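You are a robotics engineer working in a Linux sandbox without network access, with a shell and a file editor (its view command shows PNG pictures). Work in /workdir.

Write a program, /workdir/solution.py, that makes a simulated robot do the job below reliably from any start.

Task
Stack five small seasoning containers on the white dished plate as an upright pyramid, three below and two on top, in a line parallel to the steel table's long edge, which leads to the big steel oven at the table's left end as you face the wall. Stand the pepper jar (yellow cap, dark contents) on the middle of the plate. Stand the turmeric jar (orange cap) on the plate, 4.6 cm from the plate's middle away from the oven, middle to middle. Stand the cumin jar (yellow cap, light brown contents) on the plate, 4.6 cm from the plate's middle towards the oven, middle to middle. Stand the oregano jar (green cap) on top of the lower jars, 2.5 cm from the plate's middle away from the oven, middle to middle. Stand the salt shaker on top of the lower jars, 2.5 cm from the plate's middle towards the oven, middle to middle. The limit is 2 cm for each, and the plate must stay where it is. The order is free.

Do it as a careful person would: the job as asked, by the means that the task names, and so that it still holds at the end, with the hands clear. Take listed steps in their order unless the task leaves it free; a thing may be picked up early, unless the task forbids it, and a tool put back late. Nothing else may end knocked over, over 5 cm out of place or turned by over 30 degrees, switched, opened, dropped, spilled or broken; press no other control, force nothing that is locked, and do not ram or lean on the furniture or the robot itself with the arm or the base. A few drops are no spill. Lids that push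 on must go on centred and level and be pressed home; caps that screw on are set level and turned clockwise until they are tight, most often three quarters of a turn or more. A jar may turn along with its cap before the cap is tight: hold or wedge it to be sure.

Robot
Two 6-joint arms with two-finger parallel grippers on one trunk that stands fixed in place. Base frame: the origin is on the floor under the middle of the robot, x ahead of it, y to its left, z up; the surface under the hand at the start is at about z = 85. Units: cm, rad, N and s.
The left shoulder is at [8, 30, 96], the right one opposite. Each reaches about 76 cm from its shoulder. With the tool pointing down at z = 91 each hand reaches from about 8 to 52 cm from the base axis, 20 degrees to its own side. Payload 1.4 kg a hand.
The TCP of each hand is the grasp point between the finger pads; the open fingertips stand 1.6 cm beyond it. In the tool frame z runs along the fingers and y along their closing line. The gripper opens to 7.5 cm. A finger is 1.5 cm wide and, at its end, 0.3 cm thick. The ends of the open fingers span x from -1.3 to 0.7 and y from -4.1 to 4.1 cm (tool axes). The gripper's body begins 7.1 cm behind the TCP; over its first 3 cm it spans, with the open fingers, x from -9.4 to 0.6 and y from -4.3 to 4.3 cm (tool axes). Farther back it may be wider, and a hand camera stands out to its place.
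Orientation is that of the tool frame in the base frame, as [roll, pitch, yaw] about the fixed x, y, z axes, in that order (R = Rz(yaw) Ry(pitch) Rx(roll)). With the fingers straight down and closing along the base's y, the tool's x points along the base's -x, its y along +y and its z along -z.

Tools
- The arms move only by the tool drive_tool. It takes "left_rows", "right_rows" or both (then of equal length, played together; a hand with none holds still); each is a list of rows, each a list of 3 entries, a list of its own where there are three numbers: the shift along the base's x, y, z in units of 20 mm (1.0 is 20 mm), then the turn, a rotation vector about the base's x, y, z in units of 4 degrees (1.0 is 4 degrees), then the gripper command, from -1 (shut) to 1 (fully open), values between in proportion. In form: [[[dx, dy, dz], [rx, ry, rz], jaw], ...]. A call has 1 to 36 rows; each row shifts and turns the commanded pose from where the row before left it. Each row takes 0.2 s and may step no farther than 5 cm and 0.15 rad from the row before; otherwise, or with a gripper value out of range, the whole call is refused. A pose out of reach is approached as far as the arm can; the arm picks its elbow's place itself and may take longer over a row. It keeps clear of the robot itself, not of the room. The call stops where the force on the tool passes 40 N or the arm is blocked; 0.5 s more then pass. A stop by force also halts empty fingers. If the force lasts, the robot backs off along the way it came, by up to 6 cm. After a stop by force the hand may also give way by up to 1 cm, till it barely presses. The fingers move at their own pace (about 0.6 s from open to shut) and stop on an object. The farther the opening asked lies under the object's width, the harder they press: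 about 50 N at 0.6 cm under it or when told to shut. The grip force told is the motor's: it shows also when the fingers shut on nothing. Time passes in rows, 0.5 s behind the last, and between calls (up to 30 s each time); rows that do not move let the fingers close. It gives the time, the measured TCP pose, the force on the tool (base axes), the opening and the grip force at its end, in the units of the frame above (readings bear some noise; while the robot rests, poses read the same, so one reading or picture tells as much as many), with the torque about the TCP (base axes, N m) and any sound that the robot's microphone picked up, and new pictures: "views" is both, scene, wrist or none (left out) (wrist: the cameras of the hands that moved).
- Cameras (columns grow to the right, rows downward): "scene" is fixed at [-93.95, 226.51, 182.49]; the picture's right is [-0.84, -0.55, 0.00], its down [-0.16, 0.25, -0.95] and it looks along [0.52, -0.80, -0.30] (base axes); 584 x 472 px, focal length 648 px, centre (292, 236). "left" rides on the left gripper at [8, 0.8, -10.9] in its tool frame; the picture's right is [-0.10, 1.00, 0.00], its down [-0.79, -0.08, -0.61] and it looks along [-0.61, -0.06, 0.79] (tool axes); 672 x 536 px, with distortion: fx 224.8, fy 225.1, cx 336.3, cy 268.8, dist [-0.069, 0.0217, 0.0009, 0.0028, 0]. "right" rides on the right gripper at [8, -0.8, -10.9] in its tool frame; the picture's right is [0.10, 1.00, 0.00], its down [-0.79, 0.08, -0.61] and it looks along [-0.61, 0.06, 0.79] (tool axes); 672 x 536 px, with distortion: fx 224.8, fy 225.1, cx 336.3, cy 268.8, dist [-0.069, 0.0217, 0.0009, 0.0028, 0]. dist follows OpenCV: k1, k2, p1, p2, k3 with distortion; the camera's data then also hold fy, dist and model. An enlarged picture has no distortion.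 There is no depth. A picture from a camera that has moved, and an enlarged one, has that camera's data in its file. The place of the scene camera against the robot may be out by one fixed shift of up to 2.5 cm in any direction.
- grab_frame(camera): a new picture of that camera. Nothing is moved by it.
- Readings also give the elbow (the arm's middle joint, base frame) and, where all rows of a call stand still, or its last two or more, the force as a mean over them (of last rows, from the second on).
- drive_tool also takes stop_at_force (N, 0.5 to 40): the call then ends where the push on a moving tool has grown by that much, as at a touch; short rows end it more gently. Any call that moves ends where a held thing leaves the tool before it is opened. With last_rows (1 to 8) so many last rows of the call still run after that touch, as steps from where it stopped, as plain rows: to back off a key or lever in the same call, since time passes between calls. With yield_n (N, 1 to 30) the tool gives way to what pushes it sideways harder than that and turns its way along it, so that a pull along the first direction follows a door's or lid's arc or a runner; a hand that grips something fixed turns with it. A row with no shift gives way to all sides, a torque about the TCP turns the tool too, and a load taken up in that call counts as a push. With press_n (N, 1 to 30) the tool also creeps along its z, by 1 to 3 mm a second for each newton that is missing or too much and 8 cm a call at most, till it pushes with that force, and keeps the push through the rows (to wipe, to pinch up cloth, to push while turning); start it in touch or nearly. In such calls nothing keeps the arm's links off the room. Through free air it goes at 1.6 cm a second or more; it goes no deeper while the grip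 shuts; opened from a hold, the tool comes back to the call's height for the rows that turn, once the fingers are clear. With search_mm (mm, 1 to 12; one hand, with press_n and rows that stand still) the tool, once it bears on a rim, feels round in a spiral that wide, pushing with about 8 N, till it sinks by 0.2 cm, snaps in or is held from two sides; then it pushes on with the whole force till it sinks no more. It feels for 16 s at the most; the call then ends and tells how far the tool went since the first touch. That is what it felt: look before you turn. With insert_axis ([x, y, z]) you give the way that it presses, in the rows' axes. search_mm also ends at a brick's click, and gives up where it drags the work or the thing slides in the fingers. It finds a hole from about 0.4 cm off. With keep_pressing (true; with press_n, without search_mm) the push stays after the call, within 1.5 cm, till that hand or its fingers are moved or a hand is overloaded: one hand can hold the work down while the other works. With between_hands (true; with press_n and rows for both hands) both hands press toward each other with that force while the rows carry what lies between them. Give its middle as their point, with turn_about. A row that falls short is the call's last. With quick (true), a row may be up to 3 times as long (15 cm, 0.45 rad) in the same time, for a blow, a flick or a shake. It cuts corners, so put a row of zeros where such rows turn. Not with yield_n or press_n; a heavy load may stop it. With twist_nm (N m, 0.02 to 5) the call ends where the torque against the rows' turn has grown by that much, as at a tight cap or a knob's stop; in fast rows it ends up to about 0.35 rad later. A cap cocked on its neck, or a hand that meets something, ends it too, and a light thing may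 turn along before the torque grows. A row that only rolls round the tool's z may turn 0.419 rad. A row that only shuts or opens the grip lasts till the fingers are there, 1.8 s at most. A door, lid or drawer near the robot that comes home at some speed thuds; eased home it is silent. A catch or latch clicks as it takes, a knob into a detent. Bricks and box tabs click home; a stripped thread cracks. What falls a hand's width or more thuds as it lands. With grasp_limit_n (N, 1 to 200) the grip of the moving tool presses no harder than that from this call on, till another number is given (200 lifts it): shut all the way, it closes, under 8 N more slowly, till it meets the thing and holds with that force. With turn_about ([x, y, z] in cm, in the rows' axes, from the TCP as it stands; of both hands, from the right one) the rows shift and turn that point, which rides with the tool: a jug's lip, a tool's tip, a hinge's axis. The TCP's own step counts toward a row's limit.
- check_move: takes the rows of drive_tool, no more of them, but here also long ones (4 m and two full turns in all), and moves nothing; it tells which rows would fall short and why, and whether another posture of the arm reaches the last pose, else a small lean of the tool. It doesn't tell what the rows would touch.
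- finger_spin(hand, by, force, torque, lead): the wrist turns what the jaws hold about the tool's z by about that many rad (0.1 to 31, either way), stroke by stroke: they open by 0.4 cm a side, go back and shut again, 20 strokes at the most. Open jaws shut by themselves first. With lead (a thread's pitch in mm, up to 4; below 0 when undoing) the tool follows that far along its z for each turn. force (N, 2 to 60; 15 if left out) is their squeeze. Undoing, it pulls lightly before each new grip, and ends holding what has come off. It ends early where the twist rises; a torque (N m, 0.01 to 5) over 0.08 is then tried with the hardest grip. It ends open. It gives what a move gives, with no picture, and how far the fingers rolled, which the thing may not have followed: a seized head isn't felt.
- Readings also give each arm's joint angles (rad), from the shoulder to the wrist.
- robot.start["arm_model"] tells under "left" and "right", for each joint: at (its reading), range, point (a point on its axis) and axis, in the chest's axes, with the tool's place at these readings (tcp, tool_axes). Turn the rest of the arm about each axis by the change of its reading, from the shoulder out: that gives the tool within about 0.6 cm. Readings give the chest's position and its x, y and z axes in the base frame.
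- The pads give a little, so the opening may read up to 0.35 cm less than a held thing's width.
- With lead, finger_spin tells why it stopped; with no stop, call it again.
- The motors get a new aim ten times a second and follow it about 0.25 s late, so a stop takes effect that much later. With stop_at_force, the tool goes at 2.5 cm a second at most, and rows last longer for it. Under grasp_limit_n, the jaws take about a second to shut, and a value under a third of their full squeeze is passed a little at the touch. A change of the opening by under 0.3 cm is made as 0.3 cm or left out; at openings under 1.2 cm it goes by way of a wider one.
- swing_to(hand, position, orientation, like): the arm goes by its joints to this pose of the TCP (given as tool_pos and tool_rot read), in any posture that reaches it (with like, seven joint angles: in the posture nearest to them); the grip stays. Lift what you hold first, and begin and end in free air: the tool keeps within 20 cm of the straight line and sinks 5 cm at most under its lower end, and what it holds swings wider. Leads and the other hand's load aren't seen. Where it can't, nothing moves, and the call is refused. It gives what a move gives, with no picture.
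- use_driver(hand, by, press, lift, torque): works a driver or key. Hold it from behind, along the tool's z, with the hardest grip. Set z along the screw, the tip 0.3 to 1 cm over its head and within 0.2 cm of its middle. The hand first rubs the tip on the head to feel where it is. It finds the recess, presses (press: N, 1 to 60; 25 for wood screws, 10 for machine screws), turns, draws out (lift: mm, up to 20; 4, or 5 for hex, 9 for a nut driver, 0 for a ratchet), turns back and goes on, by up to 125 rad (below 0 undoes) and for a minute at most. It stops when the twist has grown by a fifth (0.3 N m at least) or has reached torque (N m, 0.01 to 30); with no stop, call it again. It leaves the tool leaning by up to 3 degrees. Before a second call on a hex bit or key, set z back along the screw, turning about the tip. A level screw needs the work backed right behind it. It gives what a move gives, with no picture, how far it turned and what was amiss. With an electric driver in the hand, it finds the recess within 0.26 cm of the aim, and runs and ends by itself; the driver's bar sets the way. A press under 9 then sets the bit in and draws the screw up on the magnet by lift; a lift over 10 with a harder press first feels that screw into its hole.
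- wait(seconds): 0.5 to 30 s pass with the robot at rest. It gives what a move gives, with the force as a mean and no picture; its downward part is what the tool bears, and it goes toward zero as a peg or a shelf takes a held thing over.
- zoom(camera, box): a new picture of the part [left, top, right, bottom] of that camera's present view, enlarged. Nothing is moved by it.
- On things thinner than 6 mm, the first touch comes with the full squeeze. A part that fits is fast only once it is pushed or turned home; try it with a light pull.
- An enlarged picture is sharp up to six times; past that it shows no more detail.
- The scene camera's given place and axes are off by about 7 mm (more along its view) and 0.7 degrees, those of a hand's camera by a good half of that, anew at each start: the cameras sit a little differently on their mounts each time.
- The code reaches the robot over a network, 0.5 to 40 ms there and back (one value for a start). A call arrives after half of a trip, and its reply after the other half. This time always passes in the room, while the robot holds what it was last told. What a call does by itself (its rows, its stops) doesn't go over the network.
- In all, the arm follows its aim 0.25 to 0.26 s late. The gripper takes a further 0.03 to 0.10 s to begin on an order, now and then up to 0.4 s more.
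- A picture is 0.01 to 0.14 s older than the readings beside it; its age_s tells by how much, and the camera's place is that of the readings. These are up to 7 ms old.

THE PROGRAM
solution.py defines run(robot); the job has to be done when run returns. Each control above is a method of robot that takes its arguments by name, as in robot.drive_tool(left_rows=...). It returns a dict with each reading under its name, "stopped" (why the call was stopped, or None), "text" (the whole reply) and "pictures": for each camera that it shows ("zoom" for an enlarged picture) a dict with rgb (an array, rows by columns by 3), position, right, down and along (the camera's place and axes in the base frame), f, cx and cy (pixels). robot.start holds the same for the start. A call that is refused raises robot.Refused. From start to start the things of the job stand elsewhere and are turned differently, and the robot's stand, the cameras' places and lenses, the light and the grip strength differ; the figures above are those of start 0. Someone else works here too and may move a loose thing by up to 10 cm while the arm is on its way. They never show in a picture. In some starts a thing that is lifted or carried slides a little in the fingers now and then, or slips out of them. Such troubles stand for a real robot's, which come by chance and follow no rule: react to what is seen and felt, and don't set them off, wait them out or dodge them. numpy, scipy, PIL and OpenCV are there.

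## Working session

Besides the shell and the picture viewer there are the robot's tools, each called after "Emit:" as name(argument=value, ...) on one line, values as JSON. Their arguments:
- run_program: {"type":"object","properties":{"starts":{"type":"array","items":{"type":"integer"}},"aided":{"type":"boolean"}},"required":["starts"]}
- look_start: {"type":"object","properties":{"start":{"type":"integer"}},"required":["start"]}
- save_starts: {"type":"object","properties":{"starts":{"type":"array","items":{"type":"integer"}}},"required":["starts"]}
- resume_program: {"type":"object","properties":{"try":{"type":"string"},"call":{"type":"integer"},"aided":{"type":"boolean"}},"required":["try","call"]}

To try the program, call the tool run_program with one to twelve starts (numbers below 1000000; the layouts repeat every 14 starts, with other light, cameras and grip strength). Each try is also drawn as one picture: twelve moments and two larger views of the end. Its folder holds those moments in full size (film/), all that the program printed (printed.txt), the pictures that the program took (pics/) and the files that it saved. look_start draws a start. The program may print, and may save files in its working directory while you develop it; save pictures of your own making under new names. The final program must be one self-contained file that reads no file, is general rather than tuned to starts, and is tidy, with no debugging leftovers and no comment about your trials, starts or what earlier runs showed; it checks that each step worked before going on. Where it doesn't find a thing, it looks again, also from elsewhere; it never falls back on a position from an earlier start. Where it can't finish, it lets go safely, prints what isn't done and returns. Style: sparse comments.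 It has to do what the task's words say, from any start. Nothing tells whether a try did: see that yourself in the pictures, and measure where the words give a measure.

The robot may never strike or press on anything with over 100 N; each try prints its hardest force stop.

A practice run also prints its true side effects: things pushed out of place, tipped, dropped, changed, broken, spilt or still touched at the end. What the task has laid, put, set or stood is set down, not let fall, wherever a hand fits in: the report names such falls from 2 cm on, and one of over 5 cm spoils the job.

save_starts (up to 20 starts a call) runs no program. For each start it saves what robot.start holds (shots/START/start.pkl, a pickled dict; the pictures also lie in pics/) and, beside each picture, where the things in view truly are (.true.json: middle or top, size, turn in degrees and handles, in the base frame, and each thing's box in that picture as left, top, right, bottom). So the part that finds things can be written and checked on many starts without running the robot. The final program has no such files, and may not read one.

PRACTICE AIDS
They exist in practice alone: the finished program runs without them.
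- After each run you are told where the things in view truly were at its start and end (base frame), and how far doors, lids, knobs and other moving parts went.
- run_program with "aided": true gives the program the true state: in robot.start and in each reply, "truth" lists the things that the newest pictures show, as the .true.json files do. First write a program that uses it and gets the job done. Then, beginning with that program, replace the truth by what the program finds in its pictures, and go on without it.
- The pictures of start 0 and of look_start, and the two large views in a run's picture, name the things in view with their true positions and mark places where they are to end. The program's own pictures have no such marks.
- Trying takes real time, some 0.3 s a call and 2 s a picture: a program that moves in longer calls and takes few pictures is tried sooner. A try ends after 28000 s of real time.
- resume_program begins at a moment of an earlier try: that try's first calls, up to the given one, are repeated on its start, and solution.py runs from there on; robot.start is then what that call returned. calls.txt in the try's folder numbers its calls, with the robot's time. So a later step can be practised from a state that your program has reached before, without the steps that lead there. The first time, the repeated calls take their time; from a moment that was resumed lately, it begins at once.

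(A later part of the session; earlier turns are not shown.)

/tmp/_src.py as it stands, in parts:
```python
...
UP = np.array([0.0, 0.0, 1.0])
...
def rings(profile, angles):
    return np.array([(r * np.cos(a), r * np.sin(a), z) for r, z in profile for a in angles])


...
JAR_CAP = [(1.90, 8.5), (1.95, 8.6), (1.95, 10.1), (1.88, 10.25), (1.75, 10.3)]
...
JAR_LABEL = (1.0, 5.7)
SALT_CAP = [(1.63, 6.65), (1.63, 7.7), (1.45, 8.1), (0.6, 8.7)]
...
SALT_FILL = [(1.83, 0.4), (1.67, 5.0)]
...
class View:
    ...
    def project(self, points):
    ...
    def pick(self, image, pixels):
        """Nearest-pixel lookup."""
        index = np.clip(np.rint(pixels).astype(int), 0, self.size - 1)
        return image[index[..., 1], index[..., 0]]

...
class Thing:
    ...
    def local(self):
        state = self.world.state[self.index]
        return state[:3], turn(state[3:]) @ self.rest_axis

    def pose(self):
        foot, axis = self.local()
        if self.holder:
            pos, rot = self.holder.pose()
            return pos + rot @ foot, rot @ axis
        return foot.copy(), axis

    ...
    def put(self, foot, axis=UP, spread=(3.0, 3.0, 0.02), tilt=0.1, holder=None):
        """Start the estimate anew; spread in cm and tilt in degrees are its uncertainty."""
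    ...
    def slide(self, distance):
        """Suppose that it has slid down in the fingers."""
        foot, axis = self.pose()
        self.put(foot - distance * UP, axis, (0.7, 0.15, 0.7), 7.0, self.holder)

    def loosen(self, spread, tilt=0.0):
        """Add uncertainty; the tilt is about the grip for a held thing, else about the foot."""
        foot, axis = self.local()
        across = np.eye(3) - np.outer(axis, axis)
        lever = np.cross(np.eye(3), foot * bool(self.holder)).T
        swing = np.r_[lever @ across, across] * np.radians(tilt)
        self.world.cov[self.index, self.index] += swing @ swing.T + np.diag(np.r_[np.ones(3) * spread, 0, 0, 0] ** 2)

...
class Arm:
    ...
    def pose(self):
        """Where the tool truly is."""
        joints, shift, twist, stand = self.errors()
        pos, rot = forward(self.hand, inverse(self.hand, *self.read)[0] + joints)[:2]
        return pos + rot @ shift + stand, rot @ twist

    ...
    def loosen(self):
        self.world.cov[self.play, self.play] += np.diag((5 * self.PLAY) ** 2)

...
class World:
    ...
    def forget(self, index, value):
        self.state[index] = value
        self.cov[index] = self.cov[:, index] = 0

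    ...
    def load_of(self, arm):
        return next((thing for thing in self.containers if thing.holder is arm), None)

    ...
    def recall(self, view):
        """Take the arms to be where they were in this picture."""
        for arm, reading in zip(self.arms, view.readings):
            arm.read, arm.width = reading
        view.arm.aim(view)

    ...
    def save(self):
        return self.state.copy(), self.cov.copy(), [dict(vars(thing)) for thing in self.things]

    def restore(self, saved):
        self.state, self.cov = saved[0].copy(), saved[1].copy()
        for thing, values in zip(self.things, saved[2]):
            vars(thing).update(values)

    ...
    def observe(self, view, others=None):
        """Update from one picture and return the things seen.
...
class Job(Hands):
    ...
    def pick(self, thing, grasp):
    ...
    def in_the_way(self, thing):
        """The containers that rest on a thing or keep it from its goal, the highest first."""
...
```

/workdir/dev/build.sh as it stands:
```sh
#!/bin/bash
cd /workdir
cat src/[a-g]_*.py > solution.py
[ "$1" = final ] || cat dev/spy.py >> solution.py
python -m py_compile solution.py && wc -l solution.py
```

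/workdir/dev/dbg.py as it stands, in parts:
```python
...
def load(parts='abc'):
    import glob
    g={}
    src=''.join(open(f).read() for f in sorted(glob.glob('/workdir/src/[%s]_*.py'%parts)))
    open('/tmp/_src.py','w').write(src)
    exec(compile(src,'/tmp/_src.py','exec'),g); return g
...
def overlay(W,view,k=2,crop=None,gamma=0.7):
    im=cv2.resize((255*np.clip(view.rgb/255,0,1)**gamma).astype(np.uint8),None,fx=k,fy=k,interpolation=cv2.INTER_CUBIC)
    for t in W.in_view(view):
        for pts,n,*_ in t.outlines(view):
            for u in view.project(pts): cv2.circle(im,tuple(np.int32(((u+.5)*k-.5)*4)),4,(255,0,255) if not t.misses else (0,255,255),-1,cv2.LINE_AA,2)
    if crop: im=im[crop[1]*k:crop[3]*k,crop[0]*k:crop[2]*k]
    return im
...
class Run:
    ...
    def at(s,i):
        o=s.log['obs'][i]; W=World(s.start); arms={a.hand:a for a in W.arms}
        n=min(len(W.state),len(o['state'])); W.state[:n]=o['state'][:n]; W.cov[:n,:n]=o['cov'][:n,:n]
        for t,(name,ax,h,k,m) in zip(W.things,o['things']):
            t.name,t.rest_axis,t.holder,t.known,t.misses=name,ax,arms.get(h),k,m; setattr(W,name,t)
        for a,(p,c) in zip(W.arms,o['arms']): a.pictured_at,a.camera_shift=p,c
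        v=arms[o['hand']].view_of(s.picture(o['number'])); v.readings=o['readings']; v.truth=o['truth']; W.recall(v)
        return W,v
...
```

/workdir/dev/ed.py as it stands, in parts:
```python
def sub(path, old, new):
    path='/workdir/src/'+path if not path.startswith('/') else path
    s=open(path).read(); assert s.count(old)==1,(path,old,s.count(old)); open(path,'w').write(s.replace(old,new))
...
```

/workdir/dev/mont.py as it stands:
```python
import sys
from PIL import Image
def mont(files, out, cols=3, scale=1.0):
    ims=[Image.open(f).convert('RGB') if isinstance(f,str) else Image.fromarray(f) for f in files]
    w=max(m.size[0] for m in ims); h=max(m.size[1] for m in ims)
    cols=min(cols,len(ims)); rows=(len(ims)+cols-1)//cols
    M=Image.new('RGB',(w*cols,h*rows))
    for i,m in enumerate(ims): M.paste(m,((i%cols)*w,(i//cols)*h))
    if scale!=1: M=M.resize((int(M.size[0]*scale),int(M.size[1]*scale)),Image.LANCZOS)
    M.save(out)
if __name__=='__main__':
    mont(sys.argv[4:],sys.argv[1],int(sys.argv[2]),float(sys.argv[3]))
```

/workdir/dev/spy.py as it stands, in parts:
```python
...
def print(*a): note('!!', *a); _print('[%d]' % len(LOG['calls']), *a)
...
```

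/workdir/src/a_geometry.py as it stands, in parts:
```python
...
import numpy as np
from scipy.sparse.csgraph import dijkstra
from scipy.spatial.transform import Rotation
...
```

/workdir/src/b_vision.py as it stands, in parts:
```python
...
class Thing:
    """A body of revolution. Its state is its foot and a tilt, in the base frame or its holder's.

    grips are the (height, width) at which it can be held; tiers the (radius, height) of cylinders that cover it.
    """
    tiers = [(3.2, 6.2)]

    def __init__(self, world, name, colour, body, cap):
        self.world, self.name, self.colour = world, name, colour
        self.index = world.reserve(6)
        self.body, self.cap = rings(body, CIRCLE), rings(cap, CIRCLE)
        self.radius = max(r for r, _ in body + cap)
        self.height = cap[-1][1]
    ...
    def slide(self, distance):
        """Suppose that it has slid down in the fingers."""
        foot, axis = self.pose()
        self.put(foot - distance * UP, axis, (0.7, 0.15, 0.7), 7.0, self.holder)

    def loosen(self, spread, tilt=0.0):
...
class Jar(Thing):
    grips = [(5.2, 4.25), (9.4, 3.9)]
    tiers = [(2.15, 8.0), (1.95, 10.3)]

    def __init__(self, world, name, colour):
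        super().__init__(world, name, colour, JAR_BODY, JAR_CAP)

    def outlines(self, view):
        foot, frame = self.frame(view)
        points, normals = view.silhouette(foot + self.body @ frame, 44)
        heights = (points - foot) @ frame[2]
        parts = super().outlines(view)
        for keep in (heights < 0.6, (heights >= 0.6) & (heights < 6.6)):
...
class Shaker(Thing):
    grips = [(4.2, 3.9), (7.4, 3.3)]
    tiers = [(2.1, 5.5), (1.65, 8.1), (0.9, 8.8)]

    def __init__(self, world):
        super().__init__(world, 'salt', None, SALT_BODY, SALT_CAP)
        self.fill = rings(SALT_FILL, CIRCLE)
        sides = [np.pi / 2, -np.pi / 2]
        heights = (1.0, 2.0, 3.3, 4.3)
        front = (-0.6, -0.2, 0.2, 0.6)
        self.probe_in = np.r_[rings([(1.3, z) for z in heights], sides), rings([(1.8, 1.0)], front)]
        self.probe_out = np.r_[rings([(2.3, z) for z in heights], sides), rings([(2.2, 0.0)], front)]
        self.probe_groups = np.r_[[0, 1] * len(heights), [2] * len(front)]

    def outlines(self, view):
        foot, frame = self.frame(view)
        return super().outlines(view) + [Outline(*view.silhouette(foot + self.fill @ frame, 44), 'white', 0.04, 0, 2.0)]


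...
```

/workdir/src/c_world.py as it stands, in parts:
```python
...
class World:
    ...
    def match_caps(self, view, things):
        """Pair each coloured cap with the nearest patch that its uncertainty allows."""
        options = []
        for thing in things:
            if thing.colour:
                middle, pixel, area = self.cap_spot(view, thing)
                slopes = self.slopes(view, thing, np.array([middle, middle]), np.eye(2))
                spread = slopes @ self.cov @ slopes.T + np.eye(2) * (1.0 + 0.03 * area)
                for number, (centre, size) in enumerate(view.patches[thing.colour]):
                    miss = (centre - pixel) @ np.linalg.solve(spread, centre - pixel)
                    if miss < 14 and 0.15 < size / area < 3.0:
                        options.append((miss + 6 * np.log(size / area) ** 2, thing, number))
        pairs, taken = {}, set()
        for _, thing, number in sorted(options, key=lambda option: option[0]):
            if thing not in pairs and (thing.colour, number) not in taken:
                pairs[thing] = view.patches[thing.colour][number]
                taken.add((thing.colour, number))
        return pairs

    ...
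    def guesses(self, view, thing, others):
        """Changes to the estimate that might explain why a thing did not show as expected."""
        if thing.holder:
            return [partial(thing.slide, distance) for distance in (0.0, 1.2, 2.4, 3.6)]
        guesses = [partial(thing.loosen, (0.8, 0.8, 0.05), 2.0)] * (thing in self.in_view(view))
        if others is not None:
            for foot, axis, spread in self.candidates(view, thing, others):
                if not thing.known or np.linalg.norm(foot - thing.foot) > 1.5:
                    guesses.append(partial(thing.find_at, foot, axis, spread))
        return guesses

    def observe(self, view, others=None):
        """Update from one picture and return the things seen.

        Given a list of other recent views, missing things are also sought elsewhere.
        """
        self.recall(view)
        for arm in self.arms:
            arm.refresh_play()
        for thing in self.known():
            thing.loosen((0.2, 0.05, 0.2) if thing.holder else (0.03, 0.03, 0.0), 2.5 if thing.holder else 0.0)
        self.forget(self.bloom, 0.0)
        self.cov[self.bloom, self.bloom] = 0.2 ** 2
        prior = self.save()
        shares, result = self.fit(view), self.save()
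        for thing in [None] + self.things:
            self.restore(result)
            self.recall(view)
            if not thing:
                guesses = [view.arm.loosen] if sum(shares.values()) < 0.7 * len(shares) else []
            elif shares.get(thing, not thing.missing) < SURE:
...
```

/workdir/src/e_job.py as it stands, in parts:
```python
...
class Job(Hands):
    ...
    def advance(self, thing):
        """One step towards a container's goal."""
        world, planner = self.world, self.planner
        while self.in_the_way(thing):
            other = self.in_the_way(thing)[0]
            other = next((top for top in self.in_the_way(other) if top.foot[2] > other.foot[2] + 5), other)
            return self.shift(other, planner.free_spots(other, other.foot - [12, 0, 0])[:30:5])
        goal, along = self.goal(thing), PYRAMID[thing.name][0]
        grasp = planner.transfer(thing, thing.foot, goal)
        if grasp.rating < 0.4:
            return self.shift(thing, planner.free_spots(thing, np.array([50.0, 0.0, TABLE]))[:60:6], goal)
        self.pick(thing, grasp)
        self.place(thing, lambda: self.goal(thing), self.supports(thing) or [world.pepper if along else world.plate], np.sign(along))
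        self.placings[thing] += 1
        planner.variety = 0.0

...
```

View /tmp/o.png

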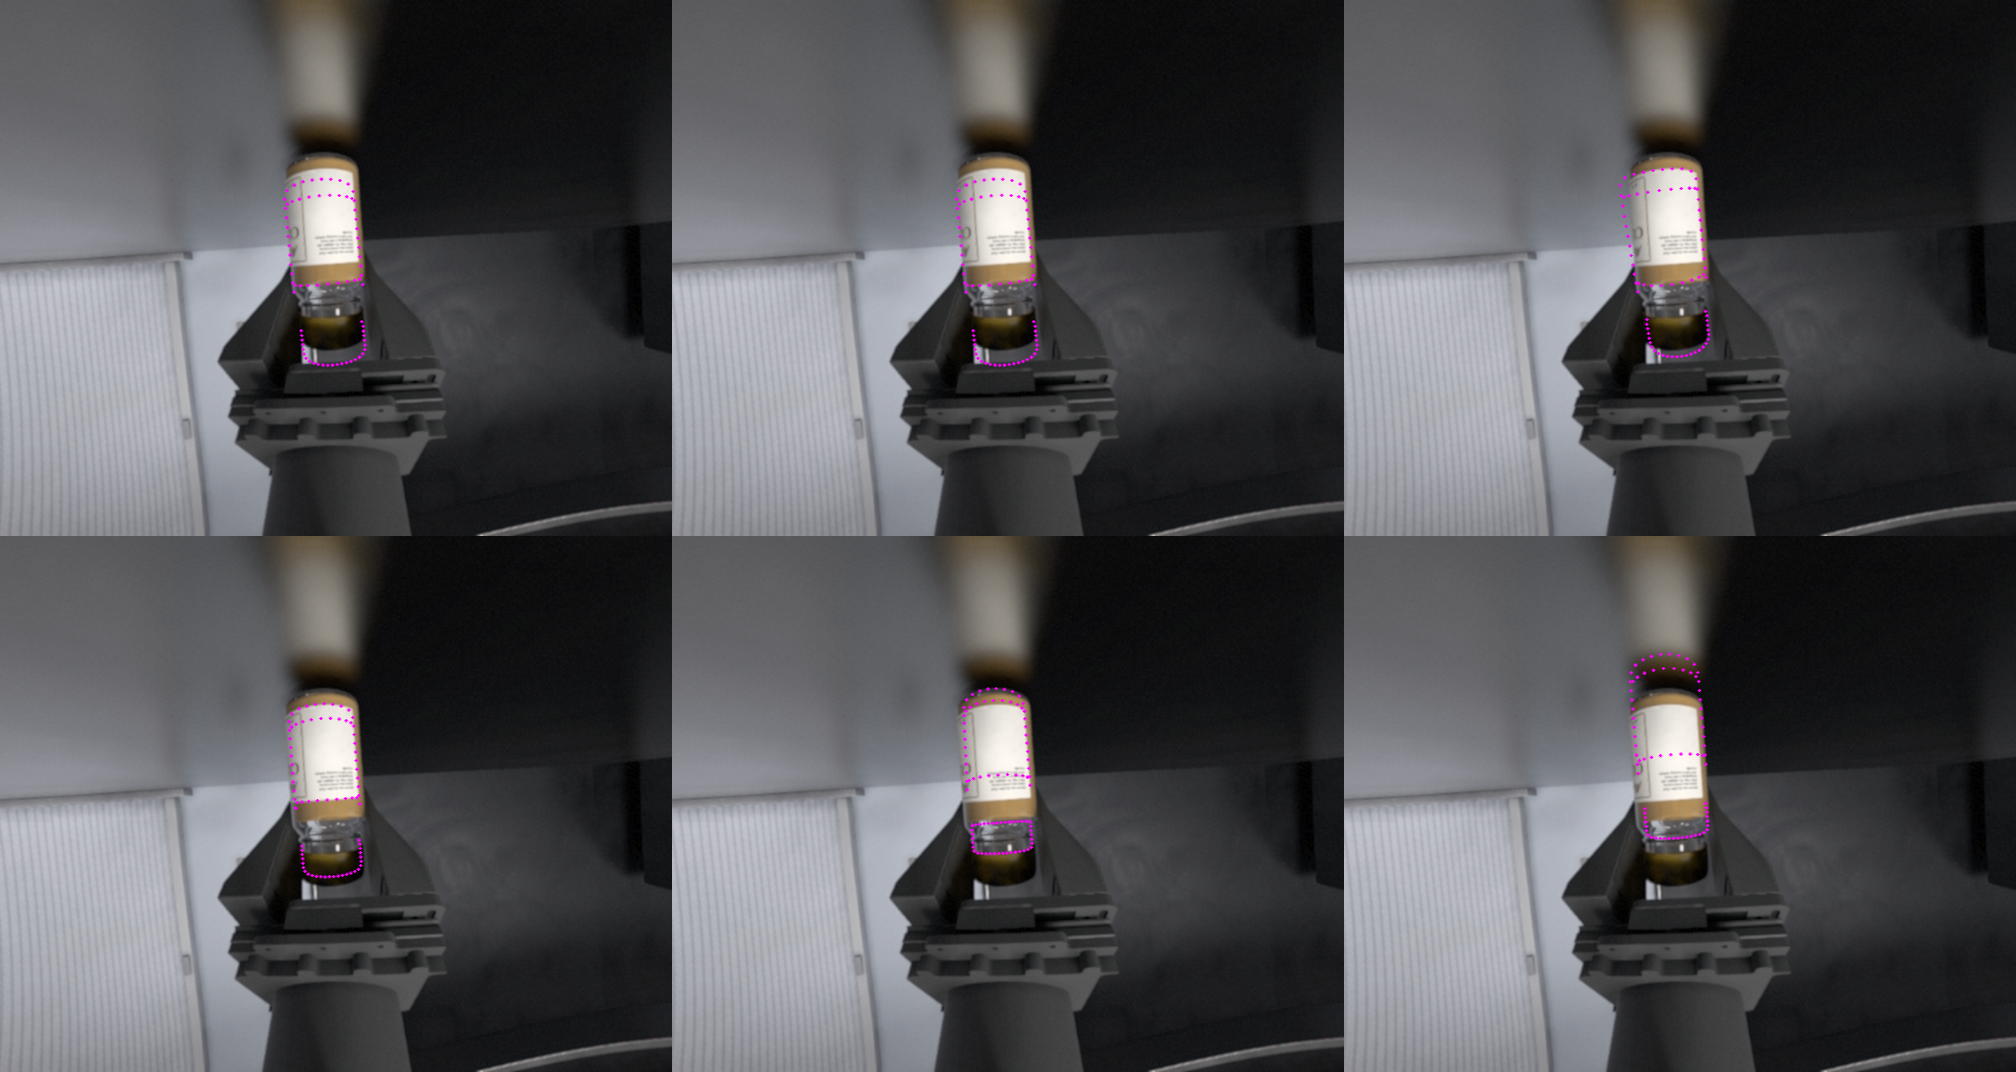

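```bash
cd /workdir && cat dev/ed.py && cat > dev/t24.py <<'EOF'
# held things: perturb the prior as if the thing had slid, and see whether observe finds it again
import sys; sys.path.insert(0,'/workdir/dev')
from dbg import *
from multiprocessing import Pool
NM={'salt':'salt shaker','plate':'side plate','timer':'kitchen timer'}
def error(W,t,truth):
    nm=NM.get(t.name,'spice jar'); foot,axis=t.pose(); mid=foot+axis*{'salt shaker':4.4,'side plate':1.0,'kitchen timer':1.7}.get(nm,5.0)
    c=[mid-x['centre'] for x in truth if x['name']==nm]
    return min(c,key=np.linalg.norm) if c else None
def job(run):
    R=Run(run); out=[]; rng=np.random.default_rng(1); last=-9
    for i,o in enumerate(R.log['obs']):
        held=[t for t in o['things'] if t[2]==o['hand']]
        if not held or i-last<3: continue
        last=i
        W,v=R.at(i); t=W.load_of(v.arm); s=W.save()
        W.observe(v); e0=error(W,t,v.truth); f0=t.local()[0].copy(); sh0=W.shares.get(t,-1)
        W.restore(s); W.recall(v)
        d=rng.uniform(0.6,3.2); foot,axis=t.local()
        W.state[t.index][:3]+=axis*d+rng.normal(size=3)*[.1,.03,.1]
        W.observe(v); f1=t.local()[0]
        out.append((run,i,t.name,d,sh0,W.shares.get(t,-1),np.linalg.norm(f1-f0),e0))
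    return out
if __name__=='__main__':
    runs=[r for r in sorted(os.listdir('/workdir/runs')) if r[:3] in sys.argv[1].split(',')]
    res=sum(Pool(2).map(job,runs),[])
    d=np.array([r[6] for r in res]); print(len(d),'cases; >0.3:',(d>.3).sum(),'>0.6:',(d>.6).sum(),'>1:',(d>1).sum(), 'mean share',np.mean([r[4] for r in res]).round(3))
    for r in res:
        if r[6]>0.6: print(r[0],r[1],r[2],'d %.1f sh %.2f -> %.2f err %.1f'%r[3:7],r[7])
EOF
time python dev/t24.py 012,013
```

```text
def sub(path, old, new):
    path='/workdir/src/'+path if not path.startswith('/') else path
    s=open(path).read(); assert s.count(old)==1,(path,old,s.count(old)); open(path,'w').write(s.replace(old,new))
def between(path, start, end, new):
    path='/workdir/src/'+path
    s=open(path).read(); i=s.index(start); j=s.index(end,i) if end else len(s); open(path,'w').write(s[:i]+new+s[j:])
A,B,C,D,J='a_geometry.py','b_vision.py','c_world.py','d_planner.py','e_job.py'
167 cases; >0.3: 147 >0.6: 140 >1: 120 mean share 0.836
012_start1 15 pepper d 1.9 sh 0.90 -> 0.68 err 1.9 [-1.08  0.38 -0.01]
012_start1 18 pepper d 1.4 sh 0.95 -> 0.79 err 1.3 [-1.13  0.32 -0.01]
012_start1 21 pepper d 2.0 sh 0.97 -> 0.65 err 2.0 [-1.07  0.34 -0.01]
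012_start1 30 turmeric d 1.5 sh 0.88 -> 0.59 err 1.7 [-0.79  0.52 -0.04]
012_start1 33 turmeric d 0.9 sh 0.72 -> 0.68 err 0.8 [-0.99  0.15 -0.13]
012_start1 40 turmeric d 3.1 sh 0.70 -> 0.64 err 1.8 [-0.98  0.2  -0.06]
012_start1 47 cumin d 1.0 sh 0.84 -> 0.51 err 3.3 [-1.25  0.53  0.09]
012_start1 50 cumin d 2.6 sh 0.77 -> 0.74 err 0.8 [-1.01  0.21 -0.2 ]
012_start1 65 oregano d 1.9 sh 0.82 -> 0.74 err 2.0 [-0.88  0.21  0.1 ]
012_start1 68 oregano d 2.7 sh 0.84 -> 0.71 err 2.7 [-0.98  0.33  0.01]
012_start1 72 oregano d 2.7 sh 0.85 -> 0.66 err 2.7 [-1.01  0.2  -0.01]
012_start1 81 salt d 2.8 sh 0.85 -> 0.86 err 3.0 [-0.92  0.24  0.01]
012_start1 88 salt d 1.3 sh 0.72 -> 0.66 err 1.5 [-1.05  0.44  0.09]
012_start1 92 salt d 3.1 sh 0.74 -> 0.75 err 2.9 [-1.06  0.47  0.08]
012_start2 15 pepper d 1.9 sh 0.90 -> 0.82 err 0.7 [-0.6   1.02 -0.08]
012_start2 18 pepper d 1.4 sh 0.90 -> 0.90 err 0.8 [-1.01  0.9  -0.03]
012_start2 32 turmeric d 0.9 sh 0.90 -> 0.64 err 0.8 [-0.57  0.98 -0.06]
012_start2 48 cumin d 1.0 sh 0.93 -> 0.77 err 1.3 [-1.58  1.33 -0.02]
012_start2 51 cumin d 2.6 sh 0.95 -> 0.65 err 2.4 [-1.46  1.04 -0.03]
012_start2 54 cumin d 2.0 sh 0.91 -> 0.86 err 1.5 [-1.15  1.08 -0.02]
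012_start2 58 cumin d 2.8 sh 0.90 -> 0.65 err 2.8 [-1.18  1.12  0.02]
012_start2 65 oregano d 1.9 sh 0.88 -> 0.69 err 1.8 [-0.91  1.39 -0.06]
012_start2 68 oregano d 2.7 sh 0.88 -> 0.61 err 2.7 [-0.89  1.14  0.01]
012_start2 71 oregano d 2.7 sh 0.90 -> 0.59 err 2.6 [-0.99  0.88 -0.05]
012_start2 75 oregano d 2.8 sh 0.89 -> 0.61 err 2.7 [-1.    0.88 -0.01]
012_start2 87 salt d 1.3 sh 0.75 -> 0.70 err 1.4 [-1.34  0.89  0.04]
012_start2 90 salt d 3.1 sh 0.76 -> 0.75 err 2.9 [-0.97  1.16  0.13]
012_start2 94 salt d 1.7 sh 0.80 -> 0.70 err 1.3 [-1.    1.22  0.14]
012_start3 18 pepper d 1.4 sh 0.83 -> 0.65 err 1.5 [ 0.2  -1.12  0.01]
012_start3 22 pepper d 2.0 sh 0.84 -> 0.59 err 1.9 [ 0.28 -1.11  0.06]
012_start3 29 turmeric d 1.5 sh 0.95 -> 0.71 err 1.7 [-0.5  -1.    0.03]
012_start3 32 turmeric d 0.9 sh 0.92 -> 0.98 err 0.9 [-0.04 -1.05 -0.04]
012_start3 35 turmeric d 2.6 sh 0.92 -> 0.61 err 2.6 [ 0.23 -1.12  0.01]
012_start3 48 cumin d 1.0 sh 0.82 -> 0.88 err 0.9 [ 0.47 -1.2  -0.03]
012_start3 51 cumin d 2.6 sh 0.85 -> 0.74 err 2.4 [ 0.63 -0.98 -0.04]
012_start3 54 cumin d 2.0 sh 0.84 -> 0.83 err 1.5 [ 0.49 -0.83 -0.  ]
012_start3 65 oregano d 1.9 sh 0.81 -> 0.65 err 1.6 [-0.46 -1.28  0.1 ]
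012_start3 68 oregano d 2.7 sh 0.84 -> 0.71 err 2.6 [ 0.01 -1.18 -0.03]
012_start3 71 oregano d 2.7 sh 0.81 -> 0.73 err 2.6 [ 0.2  -1.09 -0.04]
012_start3 75 oregano d 2.8 sh 0.79 -> 0.71 err 2.6 [ 0.24 -1.07 -0.03]
012_start3 87 salt d 1.3 sh 0.80 -> 0.66 err 1.6 [ 0.57 -0.9  -0.06]
012_start3 91 salt d 3.1 sh 0.80 -> 0.81 err 2.9 [ 0.44 -0.86  0.04]
012_start3 95 salt d 1.7 sh 0.83 -> 0.62 err 1.5 [ 0.38 -0.86  0.04]
012_start5 15 pepper d 1.9 sh 0.94 -> 0.70 err 1.9 [ 2.04  0.73 -0.04]
012_start5 18 pepper d 1.4 sh 0.98 -> 0.77 err 1.3 [ 1.89  0.72 -0.05]
012_start5 25 pepper d 1.5 sh 0.96 -> 0.60 err 1.4 [ 1.68  0.7  -0.04]
012_start5 34 turmeric d 0.9 sh 0.95 -> 0.95 err 0.9 [ 2.12  0.81 -0.01]
012_start5 37 turmeric d 2.6 sh 0.88 -> 0.61 err 2.6 [ 1.95  0.47 -0.06]
012_start5 40 turmeric d 3.1 sh 0.82 -> 0.59 err 3.1 [ 1.77  0.63 -0.01]
012_start5 44 turmeric d 1.0 sh 0.87 -> 1.00 err 0.9 [ 1.82  0.59 -0.09]
012_start5 51 cumin d 2.6 sh 0.60 -> 0.68 err 2.5 [1.36 0.8  0.05]
012_start5 55 cumin d 2.0 sh 0.67 -> 0.75 err 2.3 [ 1.49  0.82 -0.03]
013_start11 15 pepper d 1.9 sh 0.78 -> 0.58 err 4.3 [-0.04 -0.07  0.15]
013_start11 18 pepper d 1.4 sh 0.79 -> 0.75 err 1.0 [-0.45  0.07 -0.06]
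013_start11 22 pepper d 2.0 sh 0.79 -> 0.73 err 1.0 [-0.5   0.17 -0.03]
013_start11 26 pepper d 1.5 sh 0.77 -> 0.73 err 1.0 [-0.51  0.3  -0.04]
013_start11 33 pepper d 0.9 sh 0.86 -> 0.81 err 0.8 [-0.66  0.34 -0.02]
013_start11 36 pepper d 2.6 sh 0.84 -> 0.65 err 2.4 [-0.79  0.45 -0.02]
013_start11 40 pepper d 3.1 sh 0.84 -> 0.61 err 3.4 [-0.71  0.52 -0.01]
013_start11 47 turmeric d 1.0 sh 0.90 -> 0.96 err 0.8 [-0.47  0.42  0.07]
013_start11 50 turmeric d 2.6 sh 0.81 -> 0.98 err 1.1 [-0.41  0.26  0.01]
013_start11 54 turmeric d 2.0 sh 0.69 -> 0.68 err 1.4 [-0.46  0.18 -0.04]
013_start11 63 cumin d 2.8 sh 0.93 -> 0.62 err 2.6 [-0.87  0.86  0.1 ]
013_start11 66 cumin d 1.9 sh 0.90 -> 0.88 err 1.4 [-0.62  0.66 -0.09]
013_start11 70 cumin d 2.7 sh 0.90 -> 0.61 err 2.7 [-0.52  0.46 -0.08]
013_start11 79 oregano d 2.7 sh 0.83 -> 0.65 err 2.7 [-0.56  0.48 -0.01]
013_start11 82 oregano d 2.8 sh 0.78 -> 0.63 err 2.7 [-0.56  0.33  0.08]
013_start11 86 oregano d 0.6 sh 0.77 -> 0.74 err 0.8 [-0.56  0.44  0.03]
013_start11 95 salt d 1.3 sh 0.71 -> 0.65 err 1.2 [-0.7   0.2  -0.01]
013_start11 98 salt d 3.1 sh 0.68 -> 0.62 err 2.9 [-0.54  0.62  0.09]
013_start11 102 salt d 1.7 sh 0.66 -> 0.62 err 1.4 [-0.54  0.53  0.02]
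013_start12 15 pepper d 1.9 sh 0.89 -> 0.66 err 2.0 [-0.69 -1.15 -0.01]
013_start12 18 pepper d 1.4 sh 0.94 -> 0.73 err 1.5 [-0.32 -1.3  -0.09]
013_start12 22 pepper d 2.0 sh 0.97 -> 0.73 err 1.9 [-0.37 -1.37 -0.07]
013_start12 33 turmeric d 0.9 sh 0.72 -> 0.70 err 0.9 [-0.27 -1.35  0.02]
013_start12 44 cumin d 3.1 sh 0.93 -> 0.59 err 3.2 [ 0.18 -1.34  0.06]
013_start12 48 cumin d 1.0 sh 0.90 -> 0.90 err 1.3 [-0.07 -1.08 -0.04]
013_start12 52 cumin d 2.6 sh 0.97 -> 0.86 err 1.3 [-0.04 -1.05  0.03]
013_start12 59 oregano d 2.0 sh 0.84 -> 0.82 err 2.4 [-0.33 -1.3   0.1 ]
013_start12 63 oregano d 2.8 sh 0.87 -> 0.60 err 2.7 [-0.24 -1.14 -0.04]
013_start12 67 oregano d 1.9 sh 0.87 -> 0.80 err 1.8 [-0.22 -1.15 -0.04]
013_start12 76 salt d 2.7 sh 0.77 -> 0.59 err 2.9 [ 0.42 -1.1   0.15]
013_start12 79 salt d 2.7 sh 0.76 -> 0.75 err 2.8 [-0.01 -0.95  0.12]
013_start12 82 salt d 2.8 sh 0.78 -> 0.74 err 2.8 [-0.13 -1.06  0.08]
013_start15 15 pepper d 1.9 sh 0.84 -> 0.81 err 0.8 [-0.98  0.38 -0.05]
013_start15 18 pepper d 1.4 sh 0.94 -> 0.67 err 1.2 [-1.38  0.59  0.06]
013_start15 22 pepper d 2.0 sh 0.97 -> 0.65 err 1.9 [-1.05  0.42  0.02]
013_start15 29 turmeric d 1.5 sh 0.90 -> 0.64 err 1.6 [-0.72  0.49 -0.02]
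013_start15 32 turmeric d 0.9 sh 0.72 -> 0.69 err 0.9 [-0.92  0.22 -0.06]
013_start15 36 turmeric d 2.6 sh 0.72 -> 0.62 err 2.6 [-1.04  0.35 -0.04]
013_start15 45 cumin d 3.1 sh 0.69 -> 0.67 err 5.7 [ 0.8   0.86 -1.09]
013_start15 48 cumin d 1.0 sh 0.67 -> 0.90 err 1.5 [ 0.43 -0.74 -1.1 ]
013_start15 52 cumin d 2.6 sh 0.73 -> 0.81 err 1.2 [ 0.76  0.67 -1.03]
013_start15 56 cumin d 2.0 sh 0.81 -> 0.71 err 2.1 [ 1.19  0.68 -1.27]
013_start15 63 cumin d 2.8 sh 0.83 -> 0.61 err 2.7 [-1.23  0.33  0.02]
013_start15 66 cumin d 1.9 sh 0.77 -> 0.64 err 1.9 [-1.07  0.63 -0.09]
013_start15 70 cumin d 2.7 sh 0.78 -> 0.78 err 1.4 [-1.06  0.36 -0.07]
013_start15 79 oregano d 2.7 sh 0.81 -> 0.67 err 2.6 [-0.86  0.29  0.14]
013_start15 82 oregano d 2.8 sh 0.84 -> 0.67 err 2.7 [-0.95  0.36  0.05]
013_start15 86 oregano d 0.6 sh 0.85 -> 0.91 err 0.8 [-0.99  0.36  0.01]
013_start15 95 salt d 1.3 sh 0.63 -> 0.65 err 1.3 [0.12 0.34 1.73]
013_start5 15 pepper d 1.9 sh 0.91 -> 0.65 err 1.9 [1.95 0.64 0.01]
013_start5 18 pepper d 1.4 sh 0.91 -> 0.70 err 1.3 [ 1.8   0.54 -0.03]
013_start5 30 turmeric d 1.5 sh 0.94 -> 0.84 err 1.2 [2.08 0.64 0.  ]
013_start5 34 turmeric d 0.9 sh 0.87 -> 0.95 err 0.9 [ 1.73  0.34 -0.1 ]
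013_start5 38 turmeric d 2.6 sh 0.87 -> 0.88 err 1.4 [ 1.75  0.3  -0.09]
013_start5 45 cumin d 3.1 sh 0.69 -> 0.78 err 3.5 [1.33 0.48 0.04]
013_start5 48 cumin d 1.0 sh 0.90 -> 0.78 err 1.1 [ 1.61  0.49 -0.09]
013_start5 52 cumin d 2.6 sh 0.91 -> 0.69 err 2.6 [ 1.66  0.41 -0.02]
013_start5 64 oregano d 2.8 sh 0.85 -> 0.62 err 2.7 [ 1.89  0.36 -0.1 ]
013_start5 77 salt d 2.7 sh 0.75 -> 0.83 err 3.0 [ 1.65  0.37 -0.02]
013_start5 80 salt d 2.7 sh 0.71 -> 0.71 err 2.9 [1.72 0.59 0.07]
013_start5 84 salt d 2.8 sh 0.73 -> 0.64 err 2.9 [1.68 0.58 0.03]
013_start7 15 pepper d 1.9 sh 0.91 -> 0.70 err 1.9 [ 0.21 -0.01 -0.05]
013_start7 19 pepper d 1.4 sh 0.90 -> 0.92 err 0.9 [-0.19 -0.31  0.05]
013_start7 32 turmeric d 1.5 sh 0.88 -> 0.58 err 1.4 [-0.03 -0.27 -0.03]
013_start7 36 turmeric d 0.9 sh 0.87 -> 0.95 err 0.9 [-0.05 -0.36  0.04]
013_start7 45 cumin d 2.6 sh 0.99 -> 0.72 err 2.7 [-0.18 -0.15 -0.04]
013_start7 48 cumin d 3.1 sh 0.91 -> 0.64 err 3.3 [-0.03 -0.09 -0.03]
013_start7 52 cumin d 1.0 sh 0.95 -> 0.80 err 1.0 [-0.08 -0.02 -0.04]
013_start7 61 oregano d 2.6 sh 0.79 -> 0.69 err 1.9 [-0.12 -0.1   0.15]
013_start7 65 oregano d 2.0 sh 0.81 -> 0.67 err 2.0 [-0.07 -0.12  0.06]
013_start7 69 oregano d 2.8 sh 0.81 -> 0.77 err 2.6 [-0.05 -0.03  0.04]
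013_start7 76 salt d 1.9 sh 0.76 -> 0.66 err 1.7 [-0.1  -0.28  0.14]
013_start7 79 salt d 2.7 sh 0.73 -> 0.78 err 2.9 [ 0.06 -0.    0.05]
013_start7 83 salt d 2.7 sh 0.73 -> 0.75 err 2.9 [-0.   -0.04  0.11]
013_start7 87 salt d 2.8 sh 0.75 -> 0.75 err 2.9 [ 0.01 -0.06  0.03]
013_start9 15 pepper d 1.9 sh 0.91 -> 0.68 err 1.9 [-0.07  0.07 -0.05]
013_start9 18 pepper d 1.4 sh 0.96 -> 0.72 err 1.3 [ 0.01 -0.06 -0.02]
013_start9 22 pepper d 2.0 sh 0.96 -> 0.64 err 1.9 [ 0.06 -0.02 -0.01]
013_start9 29 turmeric d 1.5 sh 0.94 -> 0.74 err 1.4 [-0.19 -0.07  0.03]
013_start9 33 turmeric d 0.9 sh 0.82 -> 0.87 err 0.9 [ 0.09 -0.26 -0.07]
013_start9 37 turmeric d 2.6 sh 0.82 -> 0.68 err 2.6 [ 0.07 -0.26 -0.05]
013_start9 46 cumin d 3.1 sh 0.92 -> 0.67 err 3.2 [ 0.03 -0.19  0.07]
013_start9 49 cumin d 1.0 sh 0.95 -> 0.88 err 1.1 [ 0.22  0.05 -0.1 ]
013_start9 52 cumin d 2.6 sh 0.96 -> 0.81 err 1.6 [ 0.2  -0.02 -0.1 ]
013_start9 56 cumin d 2.0 sh 0.94 -> 0.61 err 2.1 [ 0.21  0.02 -0.05]
013_start9 63 oregano d 2.8 sh 0.93 -> 0.60 err 3.3 [-0.06 -0.19  0.08]
013_start9 79 salt d 2.7 sh 0.64 -> 0.58 err 2.9 [ 0.21 -0.09  0.13]
013_start9 82 salt d 2.8 sh 0.80 -> 0.67 err 2.9 [0.24 0.15 0.01]
real	1m52.704s
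user	3m41.139s
sys	0m2.057s
```

```bash
cd /workdir && cat > dev/t25.py <<'EOF'
import sys; sys.path.insert(0,'/workdir/dev')
from dbg import *
ims=[]
for a in sys.argv[1:]:
    run,i=a.split(':'); R=Run(run); W,v=R.at(int(i)); W.observe(v)
    im=overlay(W,v,2,(250,110,410,380),gamma=0.7).copy(); cv2.putText(im,a[4:],(3,15),0,.5,(255,255,0)); ims.append(im)
ims+=[ims[0]*0]*(-len(ims)%6)
Image.fromarray(np.vstack([np.hstack(ims[k:k+6]) for k in range(0,len(ims),6)])).save('/tmp/o.png')
EOF
python dev/t25.py 012_start1:15 012_start1:33 012_start1:47 012_start1:65 012_start1:81 012_start1:92 013_start11:22 013_start5:45 013_start9:63 013_start15:95 013_start7:83 013_start9:79
```

```text
(no output)
```

View /tmp/o.png

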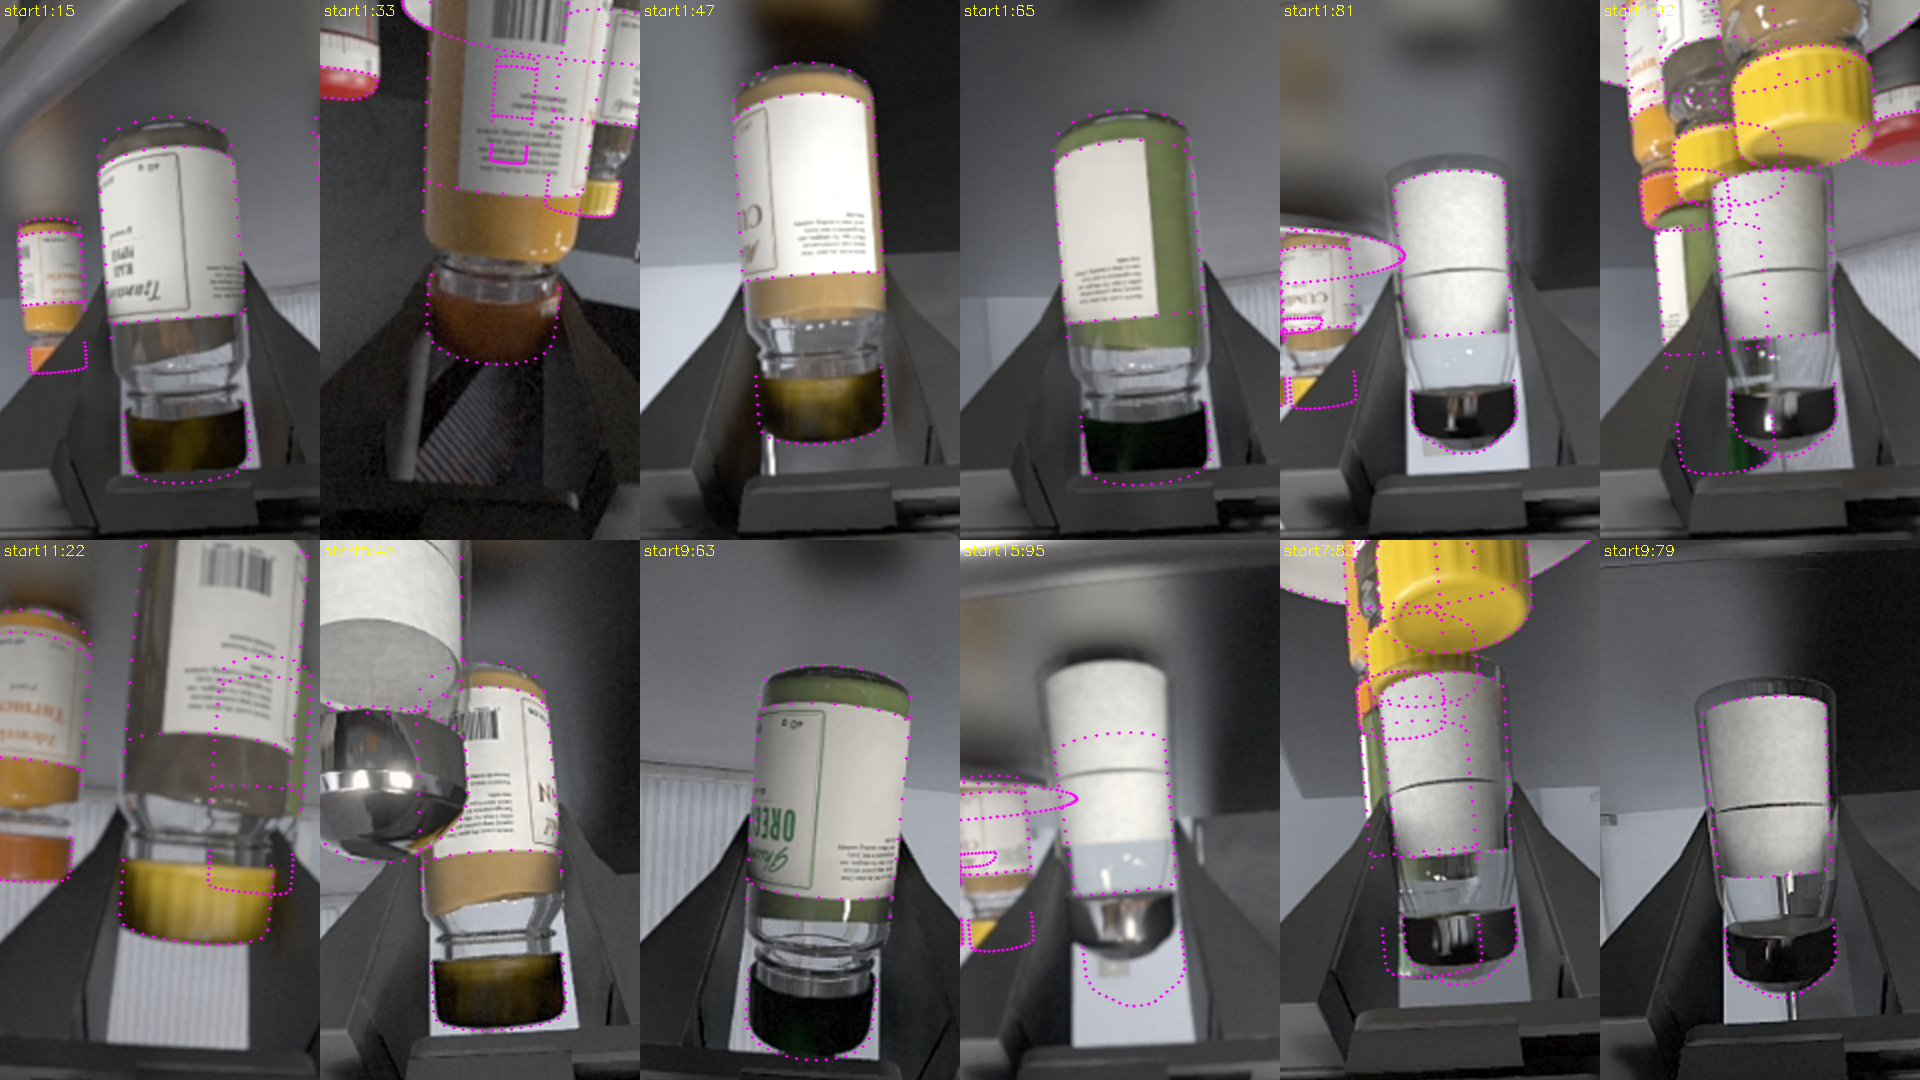

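```bash
cd /workdir && python - <<'EOF'
import sys; sys.path.insert(0,'/workdir/dev')
from ed import *
sub(B,'''    grips are the (height, width) at which it can be held; tiers the (radius, height) of cylinders that cover it.
''','''    grips are the (height, width) at which it can be held; tiers the (radius, height) of cylinders that cover it;
    marks the (radius, height, sign) at which it turns lighter or darker, going up.
''')
sub(B,'''        self.put(foot - distance * UP, axis, (0.7, 0.15, 0.7), 7.0, self.holder)
''','''        self.put(foot - distance * axis, axis, (0.35, 0.15, 0.35), 5.0, self.holder)

    def slid(self, view):
        """How far it has slid in the fingers, by the marks on its front."""
        foot, frame = self.frame(view)
        light = np.log(view.soft.min(2) + 15)
        distances = np.arange(-3.0, 6.0, 0.05)
        score = 0.15 * (abs(distances) < 0.3) - 0.15 * (distances < -0.3)
        for radius, height, sign in self.marks:
            arcs = rings([(radius, height)], np.linspace(-0.9, 0.9, 13)) - distances[:, None, None] * UP
            above, below = (view.pick(light, view.project(foot + (arcs + side * gaps * UP) @ frame)).mean(0)
                            for side in (1, -1) for gaps in [np.array([0.1, 0.2, 0.3])[:, None, None, None]])
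            step = np.tanh(np.maximum(sign * (above - below), 0) / 0.6).mean(1)
            score = score + (step + maximum_filter1d(step, 9)) / 2
        return distances[score.argmax()]
''')
sub(B,'''    tiers = [(2.15, 8.0), (1.95, 10.3)]
''','''    tiers = [(2.15, 8.0), (1.95, 10.3)]
    marks = [(2.15, JAR_LABEL[0], 1), (2.15, JAR_LABEL[1], -1), (*JAR_CAP[0], -1)]
''')
sub(B,'''    tiers = [(2.1, 5.5), (1.65, 8.1), (0.9, 8.8)]
''','''    tiers = [(2.1, 5.5), (1.65, 8.1), (0.9, 8.8)]
    marks = [(*SALT_FILL[0], 1), (*SALT_FILL[1], -1), (*SALT_CAP[0], -1)]
''')
sub(A,'from scipy.sparse','from scipy.ndimage import maximum_filter1d\nfrom scipy.sparse')
sub(C,'''            if thing.colour:
                middle, pixel''','''            if thing.colour and thing.holder is not view.arm:
                middle, pixel''')
sub(C,'''        self.forget(self.bloom, 0.0)
''','''        load = self.load_of(view.arm)
        distance = load.slid(view) if load else 0.0
        if abs(distance) > 0.4:
            load.slide(distance)
        self.forget(self.bloom, 0.0)
''')
EOF
sed -i 's/^    for r in res:/    for r in [r for r in res if r[6]>0.45][:25]:/; s/if r\[6\]>0.6: print/print/' dev/t24.py
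cat > dev/t26.py <<'EOF'
# slid() on all logged own-camera views, against the truth
import sys; sys.path.insert(0,'/workdir/dev')
from t24 import *
def job(run):
    R=Run(run); out=[]
    for i,o in enumerate(R.log['obs']):
        if not [t for t in o['things'] if t[2]==o['hand']]: continue
        W,v=R.at(i); t=W.load_of(v.arm); e=error(W,t,v.truth)
        if e is not None: out.append((run,i,t.name,t.slid(v),e[2]))
    return out
if __name__=='__main__':
    runs=[r for r in sorted(os.listdir('/workdir/runs')) if r[:3] in sys.argv[1].split(',')]
    res=sum(Pool(2).map(job,runs),[])
    d=np.array([r[3]-r[4] for r in res]); print(len(d),'median',np.median(d).round(2),'>0.3',(abs(d)>.3).sum(),'>0.6',(abs(d)>.6).sum(), 'slides',sum(r[4]>.6 for r in res))
    for r in [r for r in res if abs(r[3]-r[4])>.4 or r[4]>.6][:40]: print(*r[:3],'slid %.2f true %.2f'%r[3:])
EOF
time python dev/t26.py 010,011,012,013
```

```text
multiprocessing.pool.RemoteTraceback: 
"""
Traceback (most recent call last):
  File "/workdir/dev/t26.py", line 5, in job
    R=Run(run); out=[]
  File "/workdir/dev/dbg.py", line 53, in __init__
    s.path=path if path.startswith('/') else '/workdir/runs/'+path; s.log=pickle.load(open(s.path+'/log.pkl','rb')); P=pictures(s.path)
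                                                                                      ~~~~^^^^^^^^^^^^^^^^^^^^^^^^
FileNotFoundError: [Errno 2] No such file or directory: '/workdir/runs/011_start4/log.pkl'
"""

The above exception was the direct cause of the following exception:

Traceback (most recent call last):
  File "/workdir/dev/t26.py", line 13, in <module>
    res=sum(Pool(2).map(job,runs),[])
            ~~~~~~~~~~~^^^^^^^^^^
FileNotFoundError: [Errno 2] No such file or directory: '/workdir/runs/011_start4/log.pkl'

real	0m17.956s
user	0m29.624s
sys	0m3.416s
```

```bash
cd /workdir && rm -rf runs/011_start4; time python dev/t26.py 010,012,013
```

```text
467 median -0.01 >0.3 23 >0.6 12 slides 13
010_start1 15 pepper slid 1.80 true 1.55
010_start1 16 pepper slid 1.75 true 1.07
010_start1 18 pepper slid 1.70 true 1.48
010_start1 30 turmeric slid -0.05 true 0.50
010_start1 31 turmeric slid -0.05 true 0.44
010_start1 73 oregano slid 1.90 true 1.40
010_start1 75 oregano slid 1.90 true 1.45
010_start1 77 oregano slid 1.90 true 1.25
010_start1 80 oregano slid -0.00 true 0.59
010_start1 83 oregano slid -0.50 true 0.03
010_start4 16 pepper slid 0.05 true -0.40
012_start1 47 cumin slid 1.80 true 1.89
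012_start2 29 turmeric slid -2.95 true 0.18
012_start3 87 salt slid 0.65 true -0.01
013_start11 15 pepper slid 2.65 true 2.83
013_start15 45 cumin slid 1.20 true 1.33
013_start15 46 cumin slid -0.20 true -1.33
013_start15 48 cumin slid -0.20 true -1.35
013_start15 49 cumin slid -0.00 true -1.12
013_start15 50 cumin slid 0.05 true -1.05
013_start15 95 salt slid 1.95 true 1.97
013_start15 96 salt slid 2.40 true 1.77
013_start15 97 salt slid 3.35 true 2.59
013_start15 98 salt slid 3.45 true 2.68
013_start5 62 oregano slid -0.00 true -0.66
real	0m19.817s
user	0m32.739s
sys	0m2.878s
```

```bash
cd /workdir && python - <<'EOF'
import sys; sys.path.insert(0,'/workdir/dev')
from ed import *
sub(B,"np.arange(-3.0, 6.0, 0.05)","np.arange(-1.2, 6.0, 0.05)")
sub(B,"(0.35, 0.15, 0.35), 5.0","(0.3, 0.12, 0.3), 5.0")
sub(B,'''            arcs = rings([(radius, height)], np.linspace(-0.9, 0.9, 13)) - distances[:, None, None] * UP
            above, below = (view.pick(light, view.project(foot + (arcs + side * gaps * UP) @ frame)).mean(0)
                            for side in (1, -1) for gaps in [np.array([0.1, 0.2, 0.3])[:, None, None, None]])
            step = np.tanh(np.maximum(sign * (above - below), 0) / 0.6).mean(1)
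''','''            arcs = rings([(radius, height)], np.linspace(-0.9, 0.9, 13)) - distances[:, None, None] * UP
            rise = sum(np.sign(gap) * view.pick(light, view.project(foot + (arcs + gap * UP) @ frame))
                       for gap in (-0.3, -0.2, -0.1, 0.1, 0.2, 0.3))
            step = np.tanh(np.maximum(sign * rise, 0) / 1.8).mean(1)
''')
sub(C,"thing.loosen((0.2, 0.05, 0.2) if","thing.loosen((0.13, 0.05, 0.13) if")
sub(C,"for distance in (0.0, 1.2, 2.4, 3.6)]","for distance in (0.0, 1.0, 2.0, 3.0)]")
EOF
time python dev/t24.py 012,013
```

```text
167 cases; >0.3: 10 >0.6: 7 >1: 4 mean share 0.835
012_start5 55 cumin d 2.0 sh 0.67 -> 0.72 err 0.5 [ 1.51  0.81 -0.04]
013_start11 18 pepper d 1.4 sh 0.79 -> 0.75 err 1.0 [-0.45  0.07 -0.06]
013_start11 26 pepper d 1.5 sh 0.77 -> 0.76 err 1.0 [-0.51  0.3  -0.04]
013_start15 48 cumin d 1.0 sh 0.70 -> 0.85 err 1.4 [ 0.43 -0.75 -1.1 ]
013_start15 52 cumin d 2.6 sh 0.36 -> 0.76 err 0.8 [ 1.08  0.72 -1.21]
013_start15 56 cumin d 2.0 sh 0.81 -> 0.75 err 0.7 [ 1.19  0.68 -1.27]
013_start15 98 salt d 3.1 sh 0.57 -> 0.41 err 7.1 [-0.56 -0.61 -0.66]
013_start7 69 oregano d 2.8 sh 0.81 -> 0.75 err 0.9 [-0.   -0.06  0.02]
real	1m21.901s
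user	2m40.418s
sys	0m1.504s
```

```bash
cd /workdir && python - <<'EOF'
import sys; sys.path.insert(0,'/workdir/dev')
from ed import *
sub(J,"        while self.in_the_way(thing):","        if self.in_the_way(thing):")
EOF
dev/build.sh
```

```text
1676 solution.py
```

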